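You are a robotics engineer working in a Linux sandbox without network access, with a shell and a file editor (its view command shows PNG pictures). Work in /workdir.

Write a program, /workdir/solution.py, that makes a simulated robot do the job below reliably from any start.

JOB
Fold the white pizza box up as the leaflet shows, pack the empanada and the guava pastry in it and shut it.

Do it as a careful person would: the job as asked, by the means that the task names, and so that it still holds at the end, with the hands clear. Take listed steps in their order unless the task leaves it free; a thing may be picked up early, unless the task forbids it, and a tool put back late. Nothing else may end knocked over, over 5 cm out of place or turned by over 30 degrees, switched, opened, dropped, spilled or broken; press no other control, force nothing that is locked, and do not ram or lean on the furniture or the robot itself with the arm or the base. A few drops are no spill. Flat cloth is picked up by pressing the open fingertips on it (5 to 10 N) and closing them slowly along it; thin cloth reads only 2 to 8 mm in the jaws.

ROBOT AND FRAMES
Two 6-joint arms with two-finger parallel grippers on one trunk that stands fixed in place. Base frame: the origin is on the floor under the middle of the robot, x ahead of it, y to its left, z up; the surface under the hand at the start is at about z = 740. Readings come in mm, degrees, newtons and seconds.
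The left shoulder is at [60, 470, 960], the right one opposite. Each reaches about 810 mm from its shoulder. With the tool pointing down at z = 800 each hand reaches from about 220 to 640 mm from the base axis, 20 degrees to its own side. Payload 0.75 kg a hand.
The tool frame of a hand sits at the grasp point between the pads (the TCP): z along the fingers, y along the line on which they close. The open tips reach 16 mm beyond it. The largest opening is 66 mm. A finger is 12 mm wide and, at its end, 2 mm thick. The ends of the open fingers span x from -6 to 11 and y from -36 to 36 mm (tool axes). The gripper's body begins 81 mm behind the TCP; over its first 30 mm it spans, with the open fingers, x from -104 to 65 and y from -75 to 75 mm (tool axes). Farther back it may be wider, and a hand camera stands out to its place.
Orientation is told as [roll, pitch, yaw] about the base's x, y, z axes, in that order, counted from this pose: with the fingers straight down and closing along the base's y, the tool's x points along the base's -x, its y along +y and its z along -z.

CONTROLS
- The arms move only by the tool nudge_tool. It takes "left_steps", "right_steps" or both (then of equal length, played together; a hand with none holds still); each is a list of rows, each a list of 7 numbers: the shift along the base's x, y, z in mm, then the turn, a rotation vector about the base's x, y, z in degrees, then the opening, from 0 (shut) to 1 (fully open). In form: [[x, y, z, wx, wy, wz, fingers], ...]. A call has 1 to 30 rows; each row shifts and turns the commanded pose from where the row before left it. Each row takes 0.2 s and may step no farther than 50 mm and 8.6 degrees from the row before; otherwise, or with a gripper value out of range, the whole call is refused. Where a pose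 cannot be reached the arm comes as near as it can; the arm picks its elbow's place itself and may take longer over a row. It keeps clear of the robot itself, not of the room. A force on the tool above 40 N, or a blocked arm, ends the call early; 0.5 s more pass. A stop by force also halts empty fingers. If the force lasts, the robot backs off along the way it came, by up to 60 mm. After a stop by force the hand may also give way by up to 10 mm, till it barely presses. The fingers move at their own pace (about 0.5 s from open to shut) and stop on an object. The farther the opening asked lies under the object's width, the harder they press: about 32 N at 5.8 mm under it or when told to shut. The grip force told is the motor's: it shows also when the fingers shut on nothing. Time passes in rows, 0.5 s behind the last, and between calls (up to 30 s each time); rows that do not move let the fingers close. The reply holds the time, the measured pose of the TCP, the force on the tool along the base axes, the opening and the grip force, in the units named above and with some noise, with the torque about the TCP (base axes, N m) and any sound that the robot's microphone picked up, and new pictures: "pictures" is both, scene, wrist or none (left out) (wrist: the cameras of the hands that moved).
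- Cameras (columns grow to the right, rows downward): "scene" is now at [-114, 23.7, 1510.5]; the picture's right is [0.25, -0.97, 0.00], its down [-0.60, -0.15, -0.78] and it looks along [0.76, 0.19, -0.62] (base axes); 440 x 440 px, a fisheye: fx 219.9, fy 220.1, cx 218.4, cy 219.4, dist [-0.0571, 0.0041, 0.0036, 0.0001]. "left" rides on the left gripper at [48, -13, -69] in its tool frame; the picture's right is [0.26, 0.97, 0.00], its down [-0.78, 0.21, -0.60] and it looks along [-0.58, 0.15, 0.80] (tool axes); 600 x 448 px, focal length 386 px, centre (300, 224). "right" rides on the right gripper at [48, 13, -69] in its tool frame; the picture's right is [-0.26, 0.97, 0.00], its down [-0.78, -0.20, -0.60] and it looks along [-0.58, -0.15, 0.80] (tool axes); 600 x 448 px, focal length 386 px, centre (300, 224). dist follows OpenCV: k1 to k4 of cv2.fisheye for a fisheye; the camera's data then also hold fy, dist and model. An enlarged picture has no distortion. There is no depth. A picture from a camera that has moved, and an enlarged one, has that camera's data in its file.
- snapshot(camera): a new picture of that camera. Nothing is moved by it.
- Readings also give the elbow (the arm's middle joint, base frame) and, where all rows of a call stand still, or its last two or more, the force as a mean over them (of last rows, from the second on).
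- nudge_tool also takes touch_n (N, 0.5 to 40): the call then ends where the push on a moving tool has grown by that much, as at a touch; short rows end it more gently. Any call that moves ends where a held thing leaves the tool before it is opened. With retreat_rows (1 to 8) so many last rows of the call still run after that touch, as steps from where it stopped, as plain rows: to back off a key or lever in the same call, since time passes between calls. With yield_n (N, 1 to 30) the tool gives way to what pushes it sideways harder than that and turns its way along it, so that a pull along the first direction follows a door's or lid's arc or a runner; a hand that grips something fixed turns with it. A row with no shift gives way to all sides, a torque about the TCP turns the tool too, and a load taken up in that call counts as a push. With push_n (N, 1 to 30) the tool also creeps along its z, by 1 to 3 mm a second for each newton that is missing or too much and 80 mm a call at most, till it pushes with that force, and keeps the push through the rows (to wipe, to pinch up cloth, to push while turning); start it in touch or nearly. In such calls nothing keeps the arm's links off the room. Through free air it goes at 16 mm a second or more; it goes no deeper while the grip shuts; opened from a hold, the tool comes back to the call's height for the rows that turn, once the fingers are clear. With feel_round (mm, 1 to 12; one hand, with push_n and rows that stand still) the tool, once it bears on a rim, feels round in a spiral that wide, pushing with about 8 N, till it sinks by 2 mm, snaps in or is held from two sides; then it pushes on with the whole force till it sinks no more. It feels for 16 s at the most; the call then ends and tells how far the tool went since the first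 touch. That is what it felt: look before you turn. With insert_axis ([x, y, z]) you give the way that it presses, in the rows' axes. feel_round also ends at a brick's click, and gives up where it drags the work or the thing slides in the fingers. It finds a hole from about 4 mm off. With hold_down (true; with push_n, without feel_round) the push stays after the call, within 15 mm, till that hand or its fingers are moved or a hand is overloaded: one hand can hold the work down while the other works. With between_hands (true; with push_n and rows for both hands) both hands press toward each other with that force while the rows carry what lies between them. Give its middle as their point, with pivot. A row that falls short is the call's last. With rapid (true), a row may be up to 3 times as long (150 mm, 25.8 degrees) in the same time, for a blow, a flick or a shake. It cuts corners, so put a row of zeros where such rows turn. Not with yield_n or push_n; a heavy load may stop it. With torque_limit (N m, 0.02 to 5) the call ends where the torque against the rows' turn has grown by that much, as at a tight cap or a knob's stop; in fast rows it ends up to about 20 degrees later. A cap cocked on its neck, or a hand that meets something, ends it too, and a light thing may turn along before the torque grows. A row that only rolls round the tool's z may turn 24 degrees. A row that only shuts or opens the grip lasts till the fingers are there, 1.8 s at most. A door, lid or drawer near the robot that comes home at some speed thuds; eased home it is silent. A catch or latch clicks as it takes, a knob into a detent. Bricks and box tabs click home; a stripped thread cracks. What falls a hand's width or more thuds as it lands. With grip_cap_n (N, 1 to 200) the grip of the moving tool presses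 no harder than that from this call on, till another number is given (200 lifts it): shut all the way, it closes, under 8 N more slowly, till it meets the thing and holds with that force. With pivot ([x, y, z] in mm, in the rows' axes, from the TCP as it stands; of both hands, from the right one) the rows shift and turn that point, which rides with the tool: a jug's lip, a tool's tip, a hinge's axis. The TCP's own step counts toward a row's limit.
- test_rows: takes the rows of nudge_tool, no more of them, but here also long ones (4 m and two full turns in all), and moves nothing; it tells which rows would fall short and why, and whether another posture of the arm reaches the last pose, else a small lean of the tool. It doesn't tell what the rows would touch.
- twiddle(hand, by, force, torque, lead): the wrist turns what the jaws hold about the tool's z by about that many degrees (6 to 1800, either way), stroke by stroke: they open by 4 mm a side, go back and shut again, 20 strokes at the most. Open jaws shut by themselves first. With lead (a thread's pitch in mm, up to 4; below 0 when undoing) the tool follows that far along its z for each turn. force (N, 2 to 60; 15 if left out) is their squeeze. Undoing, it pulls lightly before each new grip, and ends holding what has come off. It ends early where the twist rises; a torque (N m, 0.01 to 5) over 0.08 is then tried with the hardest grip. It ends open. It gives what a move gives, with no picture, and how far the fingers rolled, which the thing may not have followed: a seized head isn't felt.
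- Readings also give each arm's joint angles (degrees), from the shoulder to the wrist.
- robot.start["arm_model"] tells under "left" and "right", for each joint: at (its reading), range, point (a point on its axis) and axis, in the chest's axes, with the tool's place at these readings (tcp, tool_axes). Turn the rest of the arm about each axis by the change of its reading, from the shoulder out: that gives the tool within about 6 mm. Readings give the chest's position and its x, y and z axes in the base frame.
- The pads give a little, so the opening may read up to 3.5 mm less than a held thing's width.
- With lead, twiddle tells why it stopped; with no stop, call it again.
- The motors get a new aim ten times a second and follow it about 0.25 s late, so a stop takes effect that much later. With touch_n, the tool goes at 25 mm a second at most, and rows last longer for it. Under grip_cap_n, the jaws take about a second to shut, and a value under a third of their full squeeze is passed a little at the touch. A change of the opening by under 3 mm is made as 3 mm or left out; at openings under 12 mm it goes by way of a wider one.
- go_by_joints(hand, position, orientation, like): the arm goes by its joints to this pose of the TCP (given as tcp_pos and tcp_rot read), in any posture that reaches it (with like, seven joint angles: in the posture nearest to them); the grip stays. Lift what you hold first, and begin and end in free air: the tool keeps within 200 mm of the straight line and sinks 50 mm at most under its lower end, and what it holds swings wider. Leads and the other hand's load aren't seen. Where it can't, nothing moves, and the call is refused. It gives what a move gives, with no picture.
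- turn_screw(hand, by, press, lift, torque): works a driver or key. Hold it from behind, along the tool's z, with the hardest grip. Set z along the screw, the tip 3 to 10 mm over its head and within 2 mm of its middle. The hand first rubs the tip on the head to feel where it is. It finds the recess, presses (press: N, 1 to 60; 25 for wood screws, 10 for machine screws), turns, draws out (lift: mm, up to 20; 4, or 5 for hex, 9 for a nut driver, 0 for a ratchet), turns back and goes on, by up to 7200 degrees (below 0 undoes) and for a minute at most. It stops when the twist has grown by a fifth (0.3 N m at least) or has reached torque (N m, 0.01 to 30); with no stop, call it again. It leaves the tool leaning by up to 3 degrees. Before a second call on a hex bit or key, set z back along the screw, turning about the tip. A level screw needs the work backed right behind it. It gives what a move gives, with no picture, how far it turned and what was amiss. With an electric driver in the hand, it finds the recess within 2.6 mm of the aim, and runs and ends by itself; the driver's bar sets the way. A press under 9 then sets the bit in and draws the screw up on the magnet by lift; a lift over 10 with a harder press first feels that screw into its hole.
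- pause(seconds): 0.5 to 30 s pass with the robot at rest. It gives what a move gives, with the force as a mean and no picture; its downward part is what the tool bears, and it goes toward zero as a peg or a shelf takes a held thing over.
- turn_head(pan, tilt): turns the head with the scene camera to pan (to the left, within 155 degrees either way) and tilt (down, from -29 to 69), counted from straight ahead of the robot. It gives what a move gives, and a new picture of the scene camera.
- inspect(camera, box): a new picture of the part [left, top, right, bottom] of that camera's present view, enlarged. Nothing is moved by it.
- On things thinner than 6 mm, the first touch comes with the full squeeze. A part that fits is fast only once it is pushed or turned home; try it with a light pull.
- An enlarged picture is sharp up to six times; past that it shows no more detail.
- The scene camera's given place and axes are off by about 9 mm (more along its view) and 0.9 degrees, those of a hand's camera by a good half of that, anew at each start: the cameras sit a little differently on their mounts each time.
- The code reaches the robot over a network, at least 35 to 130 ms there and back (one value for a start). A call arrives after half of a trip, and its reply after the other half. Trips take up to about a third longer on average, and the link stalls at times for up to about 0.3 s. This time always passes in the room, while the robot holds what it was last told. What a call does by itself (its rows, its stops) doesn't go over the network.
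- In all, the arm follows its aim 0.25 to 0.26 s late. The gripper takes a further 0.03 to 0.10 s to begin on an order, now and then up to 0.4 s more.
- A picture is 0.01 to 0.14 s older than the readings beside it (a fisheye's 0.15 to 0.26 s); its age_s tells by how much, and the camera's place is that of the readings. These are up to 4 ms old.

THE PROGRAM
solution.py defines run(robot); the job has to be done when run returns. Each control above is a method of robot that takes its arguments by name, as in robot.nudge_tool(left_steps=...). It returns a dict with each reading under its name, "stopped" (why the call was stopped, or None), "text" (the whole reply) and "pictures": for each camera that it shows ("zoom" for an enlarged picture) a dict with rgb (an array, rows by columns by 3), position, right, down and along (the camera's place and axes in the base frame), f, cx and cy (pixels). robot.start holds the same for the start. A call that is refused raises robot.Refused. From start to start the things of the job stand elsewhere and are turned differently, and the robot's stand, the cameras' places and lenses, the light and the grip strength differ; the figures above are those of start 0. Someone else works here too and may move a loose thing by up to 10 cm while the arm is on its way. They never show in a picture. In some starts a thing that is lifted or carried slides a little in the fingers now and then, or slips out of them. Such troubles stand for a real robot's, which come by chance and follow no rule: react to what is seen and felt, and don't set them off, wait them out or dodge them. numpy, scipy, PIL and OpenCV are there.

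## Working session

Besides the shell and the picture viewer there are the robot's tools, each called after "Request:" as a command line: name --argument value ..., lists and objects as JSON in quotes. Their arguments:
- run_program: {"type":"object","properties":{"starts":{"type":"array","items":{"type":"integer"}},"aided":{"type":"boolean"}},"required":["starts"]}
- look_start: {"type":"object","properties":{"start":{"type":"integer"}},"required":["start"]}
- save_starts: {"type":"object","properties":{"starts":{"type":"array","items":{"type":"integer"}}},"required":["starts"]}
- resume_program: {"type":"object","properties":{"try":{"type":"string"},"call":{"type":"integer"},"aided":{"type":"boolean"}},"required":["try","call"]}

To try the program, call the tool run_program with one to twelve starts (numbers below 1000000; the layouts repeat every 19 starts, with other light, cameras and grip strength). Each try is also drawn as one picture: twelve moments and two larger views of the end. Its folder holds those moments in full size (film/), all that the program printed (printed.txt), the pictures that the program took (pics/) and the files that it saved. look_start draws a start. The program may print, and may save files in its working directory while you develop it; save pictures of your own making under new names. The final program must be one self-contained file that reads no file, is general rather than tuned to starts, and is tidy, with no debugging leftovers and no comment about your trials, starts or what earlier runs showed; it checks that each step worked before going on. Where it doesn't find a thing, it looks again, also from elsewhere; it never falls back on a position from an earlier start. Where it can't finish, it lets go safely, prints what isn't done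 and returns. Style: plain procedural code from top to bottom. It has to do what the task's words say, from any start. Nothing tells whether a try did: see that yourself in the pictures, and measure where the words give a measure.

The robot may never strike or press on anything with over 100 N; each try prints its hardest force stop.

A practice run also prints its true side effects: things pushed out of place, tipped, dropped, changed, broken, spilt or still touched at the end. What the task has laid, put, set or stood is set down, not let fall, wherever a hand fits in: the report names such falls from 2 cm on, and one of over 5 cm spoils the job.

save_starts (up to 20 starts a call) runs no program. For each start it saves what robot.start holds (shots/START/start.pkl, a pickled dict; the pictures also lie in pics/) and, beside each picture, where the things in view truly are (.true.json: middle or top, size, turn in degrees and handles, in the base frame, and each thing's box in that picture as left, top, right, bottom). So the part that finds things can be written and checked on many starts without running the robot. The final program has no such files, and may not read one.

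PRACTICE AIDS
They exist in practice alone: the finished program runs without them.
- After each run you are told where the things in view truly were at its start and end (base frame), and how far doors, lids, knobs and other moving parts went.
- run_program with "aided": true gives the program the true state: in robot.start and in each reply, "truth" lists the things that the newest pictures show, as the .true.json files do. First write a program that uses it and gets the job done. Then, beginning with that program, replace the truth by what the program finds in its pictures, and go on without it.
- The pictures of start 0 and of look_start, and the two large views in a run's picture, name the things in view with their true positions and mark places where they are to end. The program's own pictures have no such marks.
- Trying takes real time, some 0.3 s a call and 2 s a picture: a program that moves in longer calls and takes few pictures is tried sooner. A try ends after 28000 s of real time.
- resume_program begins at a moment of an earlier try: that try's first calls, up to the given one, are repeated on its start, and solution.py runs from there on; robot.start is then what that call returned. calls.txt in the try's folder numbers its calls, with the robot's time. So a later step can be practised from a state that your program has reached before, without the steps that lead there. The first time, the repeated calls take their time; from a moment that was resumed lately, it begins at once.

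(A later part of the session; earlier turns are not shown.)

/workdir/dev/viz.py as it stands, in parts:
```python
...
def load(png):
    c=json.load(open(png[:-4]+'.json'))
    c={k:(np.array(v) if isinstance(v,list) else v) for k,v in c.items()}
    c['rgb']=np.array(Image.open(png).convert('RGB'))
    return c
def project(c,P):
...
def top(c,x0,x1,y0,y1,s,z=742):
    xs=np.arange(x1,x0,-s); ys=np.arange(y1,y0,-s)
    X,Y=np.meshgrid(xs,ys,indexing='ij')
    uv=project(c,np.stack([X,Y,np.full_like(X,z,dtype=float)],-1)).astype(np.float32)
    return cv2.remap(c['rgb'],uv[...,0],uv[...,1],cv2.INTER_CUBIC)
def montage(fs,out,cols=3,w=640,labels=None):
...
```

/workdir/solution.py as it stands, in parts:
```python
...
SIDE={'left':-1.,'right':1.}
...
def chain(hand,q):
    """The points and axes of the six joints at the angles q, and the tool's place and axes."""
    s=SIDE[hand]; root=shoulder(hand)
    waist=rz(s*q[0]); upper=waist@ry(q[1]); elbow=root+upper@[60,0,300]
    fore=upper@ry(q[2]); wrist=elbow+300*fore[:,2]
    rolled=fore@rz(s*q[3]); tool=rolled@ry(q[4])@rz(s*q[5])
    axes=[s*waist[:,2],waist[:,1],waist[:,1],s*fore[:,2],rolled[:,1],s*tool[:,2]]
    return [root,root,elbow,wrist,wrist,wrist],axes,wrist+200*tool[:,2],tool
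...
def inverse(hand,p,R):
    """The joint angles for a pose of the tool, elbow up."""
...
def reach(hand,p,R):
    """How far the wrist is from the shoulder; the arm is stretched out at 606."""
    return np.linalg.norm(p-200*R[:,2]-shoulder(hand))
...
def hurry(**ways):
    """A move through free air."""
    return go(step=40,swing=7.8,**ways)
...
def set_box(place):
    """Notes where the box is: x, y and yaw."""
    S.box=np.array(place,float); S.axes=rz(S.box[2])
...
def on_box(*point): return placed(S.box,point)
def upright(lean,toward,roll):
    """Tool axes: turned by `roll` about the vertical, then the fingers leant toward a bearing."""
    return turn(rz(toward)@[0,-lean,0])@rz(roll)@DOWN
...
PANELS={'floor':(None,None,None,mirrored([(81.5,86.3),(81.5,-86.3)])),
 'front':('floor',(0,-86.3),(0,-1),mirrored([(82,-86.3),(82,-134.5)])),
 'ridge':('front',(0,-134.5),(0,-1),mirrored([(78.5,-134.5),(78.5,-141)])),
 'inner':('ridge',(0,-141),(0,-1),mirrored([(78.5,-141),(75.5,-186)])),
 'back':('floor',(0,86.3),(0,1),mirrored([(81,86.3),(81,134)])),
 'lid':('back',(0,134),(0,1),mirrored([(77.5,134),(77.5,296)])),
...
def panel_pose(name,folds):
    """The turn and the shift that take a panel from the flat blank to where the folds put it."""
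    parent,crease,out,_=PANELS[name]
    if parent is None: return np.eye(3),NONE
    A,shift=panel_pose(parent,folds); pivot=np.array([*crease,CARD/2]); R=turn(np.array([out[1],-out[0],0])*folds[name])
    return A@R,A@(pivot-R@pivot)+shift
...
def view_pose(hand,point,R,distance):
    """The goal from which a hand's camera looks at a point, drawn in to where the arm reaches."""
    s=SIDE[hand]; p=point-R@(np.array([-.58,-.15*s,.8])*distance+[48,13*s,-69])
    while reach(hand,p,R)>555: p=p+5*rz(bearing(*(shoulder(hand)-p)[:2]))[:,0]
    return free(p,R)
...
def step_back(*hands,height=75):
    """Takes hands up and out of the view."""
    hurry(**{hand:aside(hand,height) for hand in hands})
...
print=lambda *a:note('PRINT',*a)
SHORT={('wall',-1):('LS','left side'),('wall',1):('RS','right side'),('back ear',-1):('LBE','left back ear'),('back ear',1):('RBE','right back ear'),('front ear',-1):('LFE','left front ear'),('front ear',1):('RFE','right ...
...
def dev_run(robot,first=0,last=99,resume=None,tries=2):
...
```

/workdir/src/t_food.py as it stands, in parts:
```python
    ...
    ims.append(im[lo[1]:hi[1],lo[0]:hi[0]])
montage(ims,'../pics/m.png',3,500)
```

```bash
    go(right=[tuck(bend,flap+5),tuck(bend+4,88),tuck(64,97),tuck(73,100),tuck(78,100,17),tuck(82,98,13)],left=[clasp(bend,2,1),clasp(bend+4,3,4),clasp(64,4,6),clasp(73,5,6),clasp(78,6,6),clasp(83,6,5)],step=8,rest=1)
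    look({'back':90,'lid':83,'flap':95})
    go(right=[tuck(82,98,12,15),at((0,-125,100),aim(45,90))],left=clasp(84,6,1),step=14)
    go(left=clasp(90,12,1),step=5,rest=3)
    wait(5)
    go(left=raised('left',45),step=4)
    step_back('left','right',height=130); wait(3); look({'lid':91,'flap':88})
    return S.fold['back']>80 and S.fold['lid']+S.fold['back']>172
'## The job'
STEPS=[('get the blank ready',get_ready),('fold the far side wall',fold_wall,FAR),('fold the near side wall',fold_wall,NEAR),
 ('fold the far front ear',fold_front_ear,FAR),('fold the near front ear',fold_front_ear,NEAR),('fold the near back ear',fold_back_ear,NEAR),('fold the far back ear',fold_back_ear,FAR),
 ('raise the front wall',raise_front),('roll the front wall in',roll_front),('crease the far back ear',crease_back_ear,FAR),('crease the near back ear',crease_back_ear,NEAR),
 ('raise the back wall',raise_back),('fold the far wing',fold_wing,FAR),('fold the near wing',fold_wing,NEAR),('fold the flap',fold_flap),
 ('pack the empanada',pack,'empanada'),('pack the guava pastry',pack,'pastry'),('shut the lid',shut_lid)]
def let_go():
    """Opens what grips, draws both hands back along their fingers and takes them out of the way."""
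    for hand,arm in S.arm.items():
        for attempt in range(3):
            try:
                stay(hand); opening=min(1,(S.reply[hand+'_grip_width']+12)/66)
                go(grip_cap_n=200,rest=2,**{hand:arm.goal._replace(grip=opening)})
                go(step=15,**{hand:arm.goal._replace(p=arm.goal.p-50*arm.goal.R[:,2]+[0,0,10])})
                step_back(hand,height=250 if hand=='left' else 120)
                jump(hand,*arm.goal[:2])
                break
            except Hitch as hitch: print('while letting go:',hitch)
def work(step,*arguments):
    """Tries a step until it has worked, three times at the most."""
    for S.attempt in range(3):
        try:
            if S.attempt and step is not get_ready: look()
            if step(*arguments): return True
        except Hitch as hitch:
            print('hitch:',hitch); let_go()
    return False
def run(robot):
    begin(robot)
    for done,(_,*step) in enumerate(STEPS):
        if not work(*step):
            let_go(); print('Not done:',', '.join(what for what,*_ in STEPS[done:])); return
    print('The box is folded, packed and shut.')
E
cat > z_dev.py <<'E'
import pickle,sys,glob,time,traceback
np.set_printoptions(precision=1,suppress=True,linewidth=220,legacy='1.25')
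DRY=None
def note(*a):
    with open('log.txt','a') as f: f.write(' '.join('%.2f'%x if isinstance(x,(float,np.floating)) else str(x) for x in a).replace('array','')+'\n')
print=lambda *a:note('PRINT',*a)
SHORT={('wall',-1):('LS','left side'),('wall',1):('RS','right side'),('back ear',-1):('LBE','left back ear'),('back ear',1):('RBE','right back ear'),('front ear',-1):('LFE','left front ear'),('front ear',1):('RFE','right front ear'),'back':('BW','back wall'),'front':('FW','front wall'),'ridge':('WT','wall top'),'inner':('IW','inner wall'),'lid':('LID','lid'),'flap':('FLAP','lid flap'),('wing',-1):('LW','left lid wing'),('wing',1):('RW','right lid wing')}
def things(r): return {x['name']:x for x in r.get('truth') or []}
def angles(r):
    T=things(r); b=T.get('white pizza box'); new={k:T['white pizza box '+n]['now'] for k,(_,n) in SHORT.items() if 'white pizza box '+n in T}
    out=[f"{SHORT[k][0]}={v:.0f}" for k,v in new.items() if abs(v-S.shown.get(k,0))>1.5]
    S.shown.update({k:v for k,v in new.items() if abs(v-S.shown.get(k,0))>1.5}); S.true.update(new)
    for k,n in(('box','white pizza box'),('emp','empanada'),('pas','guava pastry')):
        if n in T:
            v=(*map(int,T[n]['centre']),int(T[n]['yaw']),T[n]['tilt']); S.true[k]=v
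            if abs(np.subtract(v,S.shown.get(k,(0,)*5))).max()>1: out.append(f'{k}={v}'.replace(' ','')); S.shown[k]=v
    if out: note('     >',*out)
def true_place(T):
    P,Q=([[0,0]],[T['white pizza box']['centre'][:2]]) if 'white pizza box' in T else ([],[])
    for n,p in(('left side',(-81.5,0)),('right side',(81.5,0)),('front wall',(0,-86.3)),('back wall',(0,86.3))):
        if 'white pizza box '+n in T: P.append(p); Q.append(T['white pizza box '+n]['pivot'][:2])
    if len(P)<2: return None
    P,Q=np.array(P,float)@[1,1j],np.array(Q,float)@[1,1j]
    a=np.angle(((Q-Q.mean())*np.conj(P-P.mean())).sum()); c=Q.mean()-P.mean()*np.exp(1j*a)
    return np.array([c.real,c.imag,np.degrees(a)])
def save():
    pickle.dump({k:(v if k!='arm' else {h:dict(vars(a),goal=tuple(a.goal)) for h,a in v.items()}) for k,v in vars(S).items() if k not in('robot','reply','raw')},open(f'st_{S.n}.pkl','wb'))
def restore(robot,run,n):
    S.robot=robot; S.reply=robot.start
    for k,v in pickle.load(open(glob.glob(f'/workdir/runs/{run}*/st_{n}.pkl')[0],'rb')).items():
        setattr(S,k,{h:SimpleNamespace(**dict(a,goal=Goal(*a['goal']))) for h,a in v.items()} if k=='arm' else v)
_call,_go,_calibrate,_head_picture,_hand_picture=call,go,calibrate,head_picture,hand_picture
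def call(name,**kw):
    S.n+=1; r=S.raw=_call(name,**kw)
    extra=[l for l in r.get('text','').split('\n') if l and not l.startswith(('stops so','left_','right_','t:','chest','head','left joints','right joints'))]
    if extra and name in('nudge_tool','go_by_joints','pause'): note('   text:',*[e[:230] for e in extra])
    if name!='nudge_tool': angles(r)
    return r
def caller():
    f=sys._getframe(2)
    while f.f_code.co_name in('hurry','go','step_back','head_picture'): f=f.f_back
    return f'{f.f_code.co_name[:12]}:{f.f_lineno-f.f_code.co_firstlineno}'
def go(left=None,right=None,**kw):
    tag=caller(); S.tag=tag
    try: return _go(left,right,**kw)
    finally:
        for h,w in(('left',left),('right',right)):
            if w and hasattr(S,'box') and not DRY:
                g=S.arm[h].goal; t=tip(h); f=lambda x,k=0:','.join('%.*f'%(k,y) for y in x)
                if t[2]<260: note(S.n,tag,h[0],f(t),'e',f(t-S.axes.T@(g.p+g.R@g.point-on_box(0,0,0))),'F',f(S.axes.T@np.array(S.reply[h+'_wrist_force'])),'w%.0f/%.0f'%(S.reply[h+'_grip_width'],S.reply[h+'_finger_force']))
        if not DRY: angles(S.raw)
def keep(kind,picture,**more):
    if not DRY: pickle.dump(dict({k:v for k,v in picture.items() if k not in('white','dark','rgb')},png=cv2.imencode('.png',picture['rgb'])[1],head=S.head,things=things(S.raw),bias=S.bias,box=getattr(S,'box',None),fold=dict(S.fold),true=dict(S.true),**more),open(f'{kind}_{S.n:03d}.pkl','wb'))
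def head_picture(points):
    p=_head_picture(points); S.last=None; keep('zoom',p,tag=caller(),expected=getattr(S,'expected',None)); return p
def hand_picture(hand,reply):
    p=_hand_picture(hand,reply); keep(hand,p,offset=S.arm[hand].offset,mount=S.arm[hand].mount); return p
def calibrate():
    ok=_calibrate(); t=true_place(things(S.raw))
    if t is not None: S.bias=S.box-t; note('bias',S.bias)
    return ok
_look=globals().get('look')
def look(expected={}):
    S.expected=expected
    if DRY: S.fold.update(expected); return
    if S.bias is None and S.stage==0: find_blank(); return
    if _look and not USE_TRUTH: _look(expected)
    else:
        S.fold.update(expected)
        head_picture(around(S.box,(-150,190),(-215,370)))
        t=true_place(things(S.raw))
        if t is not None: set_box(t+S.bias)
        S.fold.update({k:v for k,v in S.true.items() if k in S.fold})
    t=true_place(things(S.raw))
    if t is not None and not USE_TRUTH: note('   look',caller(),'err',S.box-S.bias-t,*[f'{SHORT[k][0]}={S.fold[k]:.0f}({S.true[k]:.0f})' for k in SHORT if k in S.true and abs(S.fold[k]-S.true[k])>4 and 'white pizza box '+SHORT[k][1] in things(S.raw)])
def dev_run(robot,first=0,last=99,resume=None,tries=2):
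    try:
        if resume: restore(robot,*resume)
        else: S.n=0; S.true={}; S.shown={}; S.bias=None; begin(robot)
        for S.stage,(what,step,*arguments) in list(enumerate(STEPS))[first:last+1]:
            save(); note('==',S.stage,what,'call',S.n,'t',S.reply.get('t'),'cpu',time.process_time(),time.strftime('%T'))
            for S.attempt in range(tries):
                try:
                    if S.attempt: note('RETRY',what)
                    if S.attempt and step is not get_ready: look()
                    if step(*arguments): break
                except Hitch as hitch: note('HITCH',what,S.tag,hitch); let_go()
            else: note('FAILED',what); return
        save(); note('== END call',S.n,'t',S.reply.get('t'),time.strftime('%T'))
    except Exception as e:
        note('CRASH',repr(e),[(f.name,f.lineno) for f in traceback.extract_tb(e.__traceback__)])
        if DRY: raise
E
cat > mk.sh <<'E'
#!/bin/bash
# usage: mk.sh 'python lines for run()' [truth]
cd /workdir/src; (cat a_base.py b_model.py c_cam.py b_food.py; [ -f d_track.py ] && cat d_track.py; cat e_job.py z_dev.py; echo "USE_TRUTH=${2:-True}"; echo "def run(robot): $1") > ../solution.py; python3 -m py_compile ../solution.py
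E
chmod +x mk.sh; ./mk.sh 'dev_run(robot)'; grep -n "Refused" ../tools_dump.py | head
```

```text
(no output)
```

```bash
cd /workdir/src && cat > dry.py <<'E'
"""usage: dry.py first last [v] [start]; dry run of the steps with a fake robot: reach, joints, clearances"""
import sys,numpy as np,importlib.util,os,json,cv2
from scipy.spatial import cKDTree
os.chdir('/tmp')
spec=importlib.util.spec_from_file_location('sol','/workdir/solution.py'); M=importlib.util.module_from_spec(spec); spec.loader.exec_module(M)
S=M.S; STAND=float(os.environ.get('STAND',515)); V='v' in sys.argv
def box(x,y,z,s=9):
    g=[np.linspace(a,b,max(2,int((b-a)/s)+1)) for a,b in(x,y,z)]
    P=np.stack(np.meshgrid(*g),-1).reshape(-1,3)
    return P[((P==P.min(0))|(P==P.max(0))).any(1)]
BODY={h:np.vstack([box((-32,30),(-60,60),(-106,-81)),box((-24,24),(-75,75),(-104,-81)),box((-104,-58),(-21,21),(-125,-88)),box((-60,-30),(-12,12),(-135,-110)),box((36,65),(13*s-12,13*s+12),(-100,-62)),box((-30,30),(-30,30),(-215,-111),14)]) for h,s in M.SIDE.items()}
def fingers(g,z0=16):
    Z=np.arange(z0,-81,-6.); F=[]
    x0,x1,t=(np.interp(-Z,[-16,-5,6,20,40,60,80],v) for v in([-1.5,-5,-9,-14,-20,-25,-28],[8.3,10,13,15,18,20,20],[2,6.5,11,17,26,35,42]))
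    return np.array([(x,k*(33*g+y),z) for k in(-1,1) for i,z in enumerate(Z) for x in np.linspace(x0[i],x1[i],4) for y in(0,t[i])])
def cloud(h,p,R,g):
    q=M.inverse(h,p,R); P=M.chain(h,q)[0]; ring=np.vstack([np.eye(3),-np.eye(3)])*28
    return np.vstack([np.vstack([BODY[h],fingers(g)])@R.T+p,(np.linspace(P[2],P[3],12)[:,None]+ring).reshape(-1,3)]),q
FLAT={}
for k,(_,_,_,poly) in M.PANELS.items():
    p=np.array(poly,np.float32); Q=np.stack(np.meshgrid(*[np.linspace(a,b,int((b-a)/4)+2) for a,b in zip(p.min(0),p.max(0))]),-1).reshape(-1,2)
    Q=Q[[cv2.pointPolygonTest(p,(float(x),float(y)),False)>=0 for x,y in Q]]; FLAT[k]=np.c_[Q,np.full(len(Q),1.45)]
def card():
    C={k:FLAT[k]@A.T+t for k in FLAT for A,t in[M.panel_pose(k,S.fold)]}; C={k:v[v[:,2]>8] for k,v in C.items()}
    return np.vstack(list(C.values())+[[[0,0,-999]]]),sum([[k]*len(v) for k,v in C.items()],[])+['floor']
T=[0]
def check(way):
    n=len(next(iter(way.values()))); rep={h:dict(reach=0,near=999,plate=999,stand=999,low=999,q=[M.inverse(h,*S.arm[h].goal[:2])],card=(999,'')) for h in way}; gap=999
    CP,names=card(); tree=cKDTree(CP)
    for i in range(n):
        C={}
        for h,a in S.arm.items():
            p,R,g=(way[h][i] if h in way else a.goal)[:3]; C[h],q=cloud(h,p,R,g)
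            if h in way:
                r=rep[h]; P=C[h]; d=M.reach(h,p,R); r['reach']=max(r['reach'],d); r['near']=min(r['near'],d); r['q'].append(q)
                r['plate']=min(r['plate'],np.hypot(np.maximum(P[:,0]-184,0),np.maximum(P[:,2]-833,0)).min())
                k=(P[:,2]<1015)&(P[:,1]>-110); r['stand']=min(r['stand'],(STAND+.3*(P[k,2]-740)-P[k,0]).min() if k.any() else 999)
                B=P[:len(BODY[h])]; r['low']=min(r['low'],B[:,2].min()-740)
                d,j=tree.query((np.vstack([BODY[h],fingers(g,-35)])@R.T+p-M.on_box(0,0,0))@S.axes,distance_upper_bound=30)
                if d.min()<r['card'][0]: r['card']=(d.min(),M.SHORT.get(names[j[d.argmin()]],'-')[0])
        gap=min(gap,cKDTree(C['left']).query(C['right'],distance_upper_bound=99)[0].min())
    out=f'{T[0]:5.1f} {S.tag:15s} n{n:<3d} gap{min(gap,99):3.0f}{"!" if gap<12 else " "}'
    for h,r in rep.items():
        q=np.array(r['q']); bad=abs(np.diff(q,axis=0)).max()>28 or abs(q[:,5]).max()>170 or abs(q[:,3]).max()>170 or q[:,4].max()>125 or q[:,4].min()<10
        out+=f" | {h[0]} r{r['near']:.0f}{'!' if r['near']<125 else ''}-{r['reach']:.0f}{'!' if r['reach']>592 else ''} pl{r['plate']:.0f}{'!' if r['plate']<6 else ''} st{r['stand']:.0f}{'!' if r['stand']<6 else ''} lo{r['low']:.0f} {r['card'][1]}{r['card'][0]:.0f}{'!' if r['card'][0]<5 else ''} q{np.round(q[-1]).astype(int)}{f'! dq{abs(np.diff(q,axis=0)).max():.0f} q5min{q[:,4].min():.0f}' if bad else ''}".replace('  ',' ')
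    if '!' in out or V: print(out)
M.DRY=True; M.save=lambda *a:None; M.note=lambda *a:print(*a[:3],'t=%.0f'%T[0]) if a[0] in('==','HITCH','FAILED') and (V or a[0]!='==') else None
_steps=M.in_steps
def in_steps(*a): w=_steps(*a); check(w); return w
M.in_steps=in_steps
def call(name,**kw):
    S.n+=1
    if name=='nudge_tool': T[0]+=.6+.2*len(kw.get('left_steps') or kw['right_steps'])
    if name=='pause': T[0]+=kw['seconds']
    for h,a in S.arm.items(): a.q=M.inverse(h,*a.goal[:2])-a.offset
    S.reply=dict(stopped=None,text='click',right_grip_width=52,left_grip_width=2); return S.reply
M.call=call
def setup(start):
    Tr={t['name']:t for c in('scene','right','left') for t in json.load(open(f'/workdir/shots/{start}/pics/000_{c}.true.json'))['things']}
    pl=lambda n:np.array([*Tr[n]['centre'][:2],Tr[n]['yaw']])
    food={'empanada':pl('empanada'),'pastry':pl('guava pastry')}
    M.survey_food=lambda *a:food; M.find_food=lambda c,floor=4:{k:(v,0) for k,v in food.items()} if floor==4 else {}
    M.true_camera=M.hand_picture=M.head_picture=lambda *a:None
    M.find_blank=lambda:None if hasattr(S,'box') else M.set_box(pl('white pizza box'))
    def cal():
        M.step_back('left','right')
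        for lean,toward,roll,distance,v in((5,90,75,330,70),(12,150,35,270,60),(15,20,110,280,90)):
            M.hurry(**{hand:M.view_pose(hand,M.on_box(0,50-s*v,0),M.upright(lean,toward*s,roll*s),distance) for hand,s in M.SIDE.items()})
        M.step_back('left','right'); return True
    M.calibrate=cal
import pickle
first,last=int(sys.argv[1]),int(sys.argv[2]); starts=[int(x) for x in sys.argv[3:] if x.isdigit()] or [9]
for start in starts:
    vars(S).clear(); T[0]=0; setup(start); robot=type('R',(),{'start':pickle.load(open(f'/workdir/shots/{start}/start.pkl','rb'))})
    M.in_steps=_steps; V0=V; V=False
    if first: M.dev_run(robot,0,first-1)
    M.in_steps=in_steps; V=V0; M.restore=lambda *a:None
    M.dev_run(robot,first,last,(0,0) if first else None); print('start',start,'spot',S.spot,'time %.0f'%T[0])
E
python3 dry.py 0 17 9 2>&1 | cut -c1-200
```

```text
 28.0 scoop:4         n3   gap 11! | l r499-500 pl192 st18 lo82 999 q[ 36 45 80  4 60 -56]
 29.2 scoop:5         n3   gap 11! | l r492-497 pl183 st21 lo82 999 q[ 37 44 83  4 59 -55] | r r533-533 pl94 st87 lo25 999 q[58 57 68 51 27 17]
 30.4 scoop:7         n12  gap 11! | l r472-485 pl167 st32 lo82 999 q[ 39 38 89  2 54 -52]
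 33.4 scoop:8         n6   gap 20  | l r485-543 pl179 st-8! lo77 999 q[ 33 53 64 11 80 -61]
 35.2 scoop:9         n3   gap 17  | l r534-540 pl210 st-5! lo77 999 q[ 34 51 68 11 78 -60]
 36.4 fold_wall:8     n10  gap 20  | l r521-534 pl195 st4! lo81 999 q[ 35 46 73 11 78 -59]
 39.0 fold_wall:13    n10  gap 12! | l r485-516 pl158 st34 lo92 999 q[ 38 41 85 13 70 -59] | r r533-533 pl94 st87 lo25 999 q[58 57 68 51 27 17]
104.0 slide:12        n5   gap 99  | l r304-357 pl94 st44 lo81 999 q[ 21 20 131  0 29 21] | r r527-559 pl94 st31 lo25 RFE1! q[57 56 71 53 27 14]
125.2 fold_front_e:7  n14  gap 65  | r r325-495 pl5! st198 lo81 LFE24 q[69 43 83 21 37 54]
128.6 fold_front_e:8  n10  gap 38  | r r494-548 pl6! st140 lo81 LFE21 q[63 54 62 19 49 52]
191.0 raise_front:5   n18  gap 50  | l r325-325 pl89 st102 lo64 RBE27 q[ 33 25 126 52 21 -14] | r r485-598! pl94 st98 lo72 RFE25 q[62 65 30 1 82 61]
195.2 raise_front:6   n4   gap 26  | r r603-617! pl98 st111 lo121 999 q[63 74 13 1 90 63]
198.2 raise_front:7   n12  gap 35  | r r453-610! pl94 st93 lo41 999 q[ 53 46 88 74 26 -11]
217.6 roll_front:11   n6   gap 87  | r r430-449 pl89 st100 lo50 IW2! q[52 39 96 59 26 1]
219.4 roll_front:12   n5   gap 43  | r r459-507 pl89 st104 lo69 IW0! q[57 45 78 12 45 49]
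221.0 roll_front:13   n4   gap 16  | r r522-550 pl89 st108 lo96 IW1! q[60 52 61 1 64 59]
222.4 roll_front:14   n4   gap  5! | r r552-575 pl89 st107 lo87 IW1! q[61 60 48 -3 77 62]
224.2 roll_front:15   n1   gap  6! | r r572-572 pl89 st107 lo87 IW15 q[61 59 50 -3 76 62]
225.8 roll_front:17   n2   gap  9! | r r564-568 pl89 st107 lo88 IW10 q[60 57 54 -2 73 61]
228.0 roll_front:18   n1   gap 18  | r r552-552 pl89 st109 lo94 IW2! q[60 53 60 0 67 60]
238.8 crease_back_:5  n9   gap 73  | l r320-343 pl130 st79 lo72 RBE29 q[ 34 25 123 62  8 -27]! dq20 q5min8
241.2 crease_back_:6  n7   gap 22  | l r341-365 pl113 st83 lo72 RBE15 q[ 42 28 117 29  7 14]! dq11 q5min6
250.6 crease_back_:8  n5   gap 35  | l r342-351 pl113 st86 lo72 RBE19 q[ 36 17 122 27 14 11]! dq21 q5min6
299.2 fold_wing:7     n6   gap 99  | l r403-556 pl246 st-40! lo247 999 q[ 9 38 58 29 108  6]
301.0 fold_wing:8     n4   gap 99  | l r505-542 pl252 st-37! lo175 999 q[14 34 79 29 92 2]
302.4 fold_wing:9     n1   gap 99  | l r505-505 pl254 st-21! lo175 999 q[14 34 79 29 92 2]
303.6 fold_wing:10    n21  gap 99  | l r304-512 pl125 st-19! lo185 FLAP1! q[ 34  -3 131  -7  22 -114]
315.8 fold_wing:12    n9   gap 99  | l r318-443 pl136 st109 lo202 FLAP1! q[ 34 16 97 -3 66 -58]
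328.6 fold_wing:10    n21  gap 99  | l r186-371 pl70 st150 lo187 FLAP1! q[ 26  8 117 26 73 -11]
340.8 fold_wing:12    n9   gap 99  | l r342-371 pl97 st160 lo204 FLAP1! q[ 48 -3 123  2 61 -40]
353.4 fold_flap:8     n10  gap 99  | l r337-370 pl89 st101 lo54 LID0! q[ 41 31 116 -34 68 64]
361.4 fold_flap:11    n6   gap 99  | l r331-359 pl89 st107 lo76 LID0! q[ 30  6 123 -14 59 38]
363.2 fold_flap:12    n1   gap 99  | l r339-339 pl127 st136 lo184 FLAP0! q[ 30  6 123 -14 59 38]
364.2 fold_flap:13    n3   gap 99  | l r349-373 pl144 st142 lo206 FLAP0! q[ 33  0 115 -12 72 37]
371.0 pack:11         n23  gap 99  | r r322-350 pl105 st999 lo167 999 q[ 31  9 121 23 51 -79]! dq351 q5min48
414.0 pack:34         n12  gap 99  | r r325-592! pl129 st121 lo132 999 q[ 20 -6 127 20 55 -81]
423.2 shut_lid:19     n13  gap 99  | l r279-296 pl90 st102 lo48 FLAP1! q[ 18 28 133 98 60 -68] | r r436-436 pl90 st104 lo63 999 q[ 50 38 99 73 27 -13]
426.4 shut_lid:20     n10  gap 99  | l r299-320 pl89 st94 lo18 LID0! q[ 30 24 127 89 39 -49] | r r436-436 pl90 st104 lo63 999 q[ 50 38 99 73 27 -13]
start 9 spot (170, 0) time 454
```

```bash
cd /workdir/src && python3 - <<'E'
import json,sys,numpy as np,cv2
sys.path.insert(0,'../dev')
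from viz import *
names=set()
for s in range(19):
    T={t['name']:t for c in('scene','right','left') for t in json.load(open(f'../shots/{s}/pics/000_{c}.true.json'))['things']}
    print(s,[(n[:14],t.get('centre'),t.get('size'),t.get('yaw')) for n,t in T.items() if 'pizza box' not in n and n not in('empanada','guava pastry','small baking sheet')][:3])
ims=[]
for s in (4,10,11,14,16,12):
    c=load(f'../shots/{s}/pics/000_scene.png'); im=top(c,150,800,-450,700,2,740).copy()
    for x in range(200,800,100): cv2.line(im,(0,(800-x)//2),(575,(800-x)//2),(255,0,0),1); cv2.putText(im,str(x),(2,(800-x)//2-2),0,.4,(255,0,0))
    for y in range(-400,700,200): cv2.line(im,((700-y)//2,0),((700-y)//2,325),(0,0,255),1); cv2.putText(im,str(y),((700-y)//2+2,12),0,.4,(0,0,255))
    ims.append(im)
montage(ims,'../pics/m.png',3,575,['4','10','11','14','16','12'])
E
```

```text
0 []
1 []
2 []
3 []
4 []
5 []
6 []
7 []
8 []
9 []
10 []
11 []
12 []
13 []
14 []
15 []
16 []
17 []
18 []
```

View /workdir/pics/m.png

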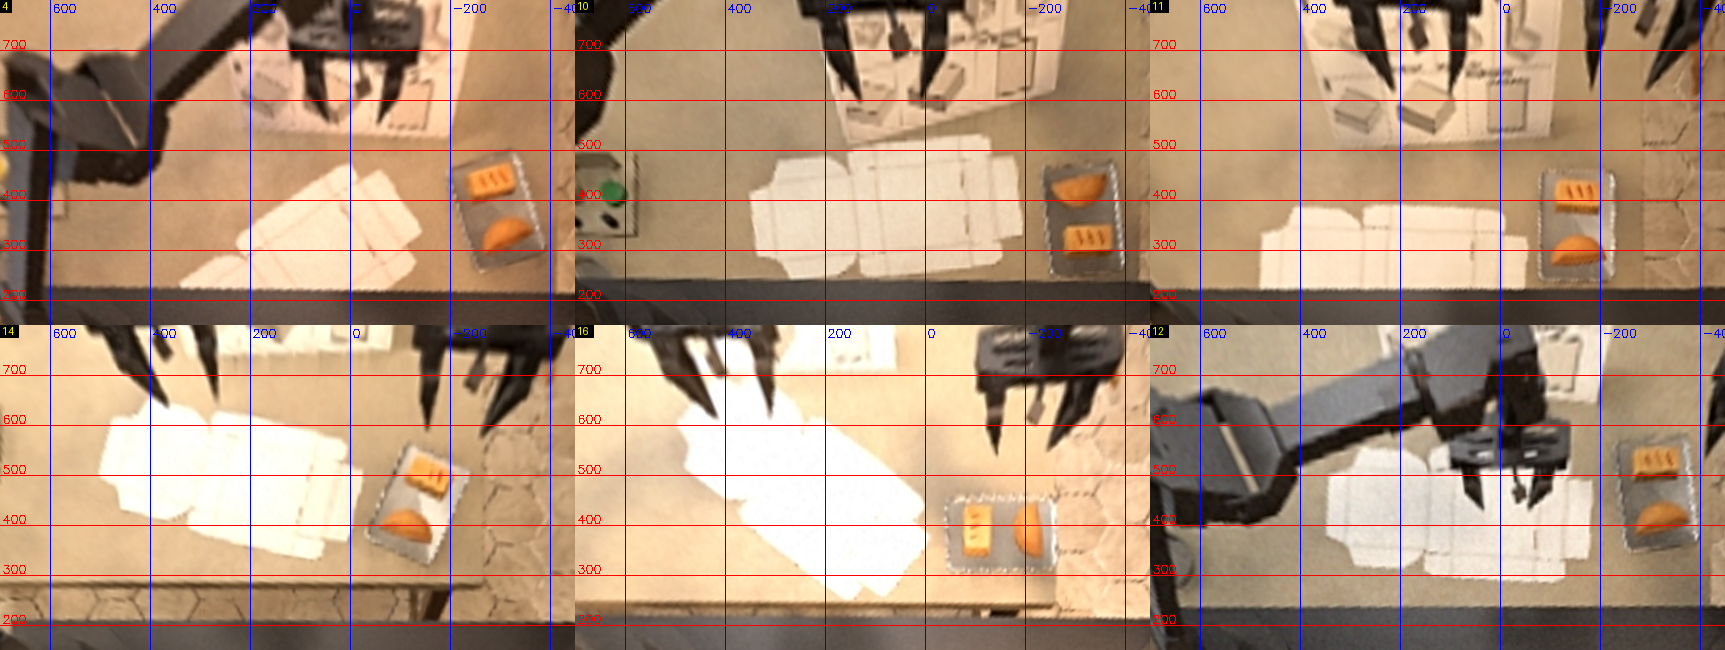

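```bash
cd /workdir/src && python3 - <<'E'
import json,sys,numpy as np,cv2
sys.path.insert(0,'../dev')
from viz import *
ims=[]
for s in (11,4):
    c=load(f'../shots/{s}/pics/000_scene.png'); im=cv2.resize(c['rgb'][120:330,130:340],None,fx=4,fy=4,interpolation=cv2.INTER_CUBIC)
    x0,ya,yb,yaw={11:(510,-100,322,0),4:(530,-192,220,0)}[s]
    for sl,col in((.3,(255,0,0)),(.6,(0,160,0))):
        for y in(ya,yb):
            P=np.array([[x0+sl*z,y,740+z] for z in range(0,301,50)]); uv=(project(c,P)-[130,120]+.5)*4
            for p in uv: cv2.circle(im,(int(p[0]),int(p[1])),3,col,-1)
    ims.append(im)
montage(ims,'../pics/m.png',2,840)
E
```

```text
(no output)
```

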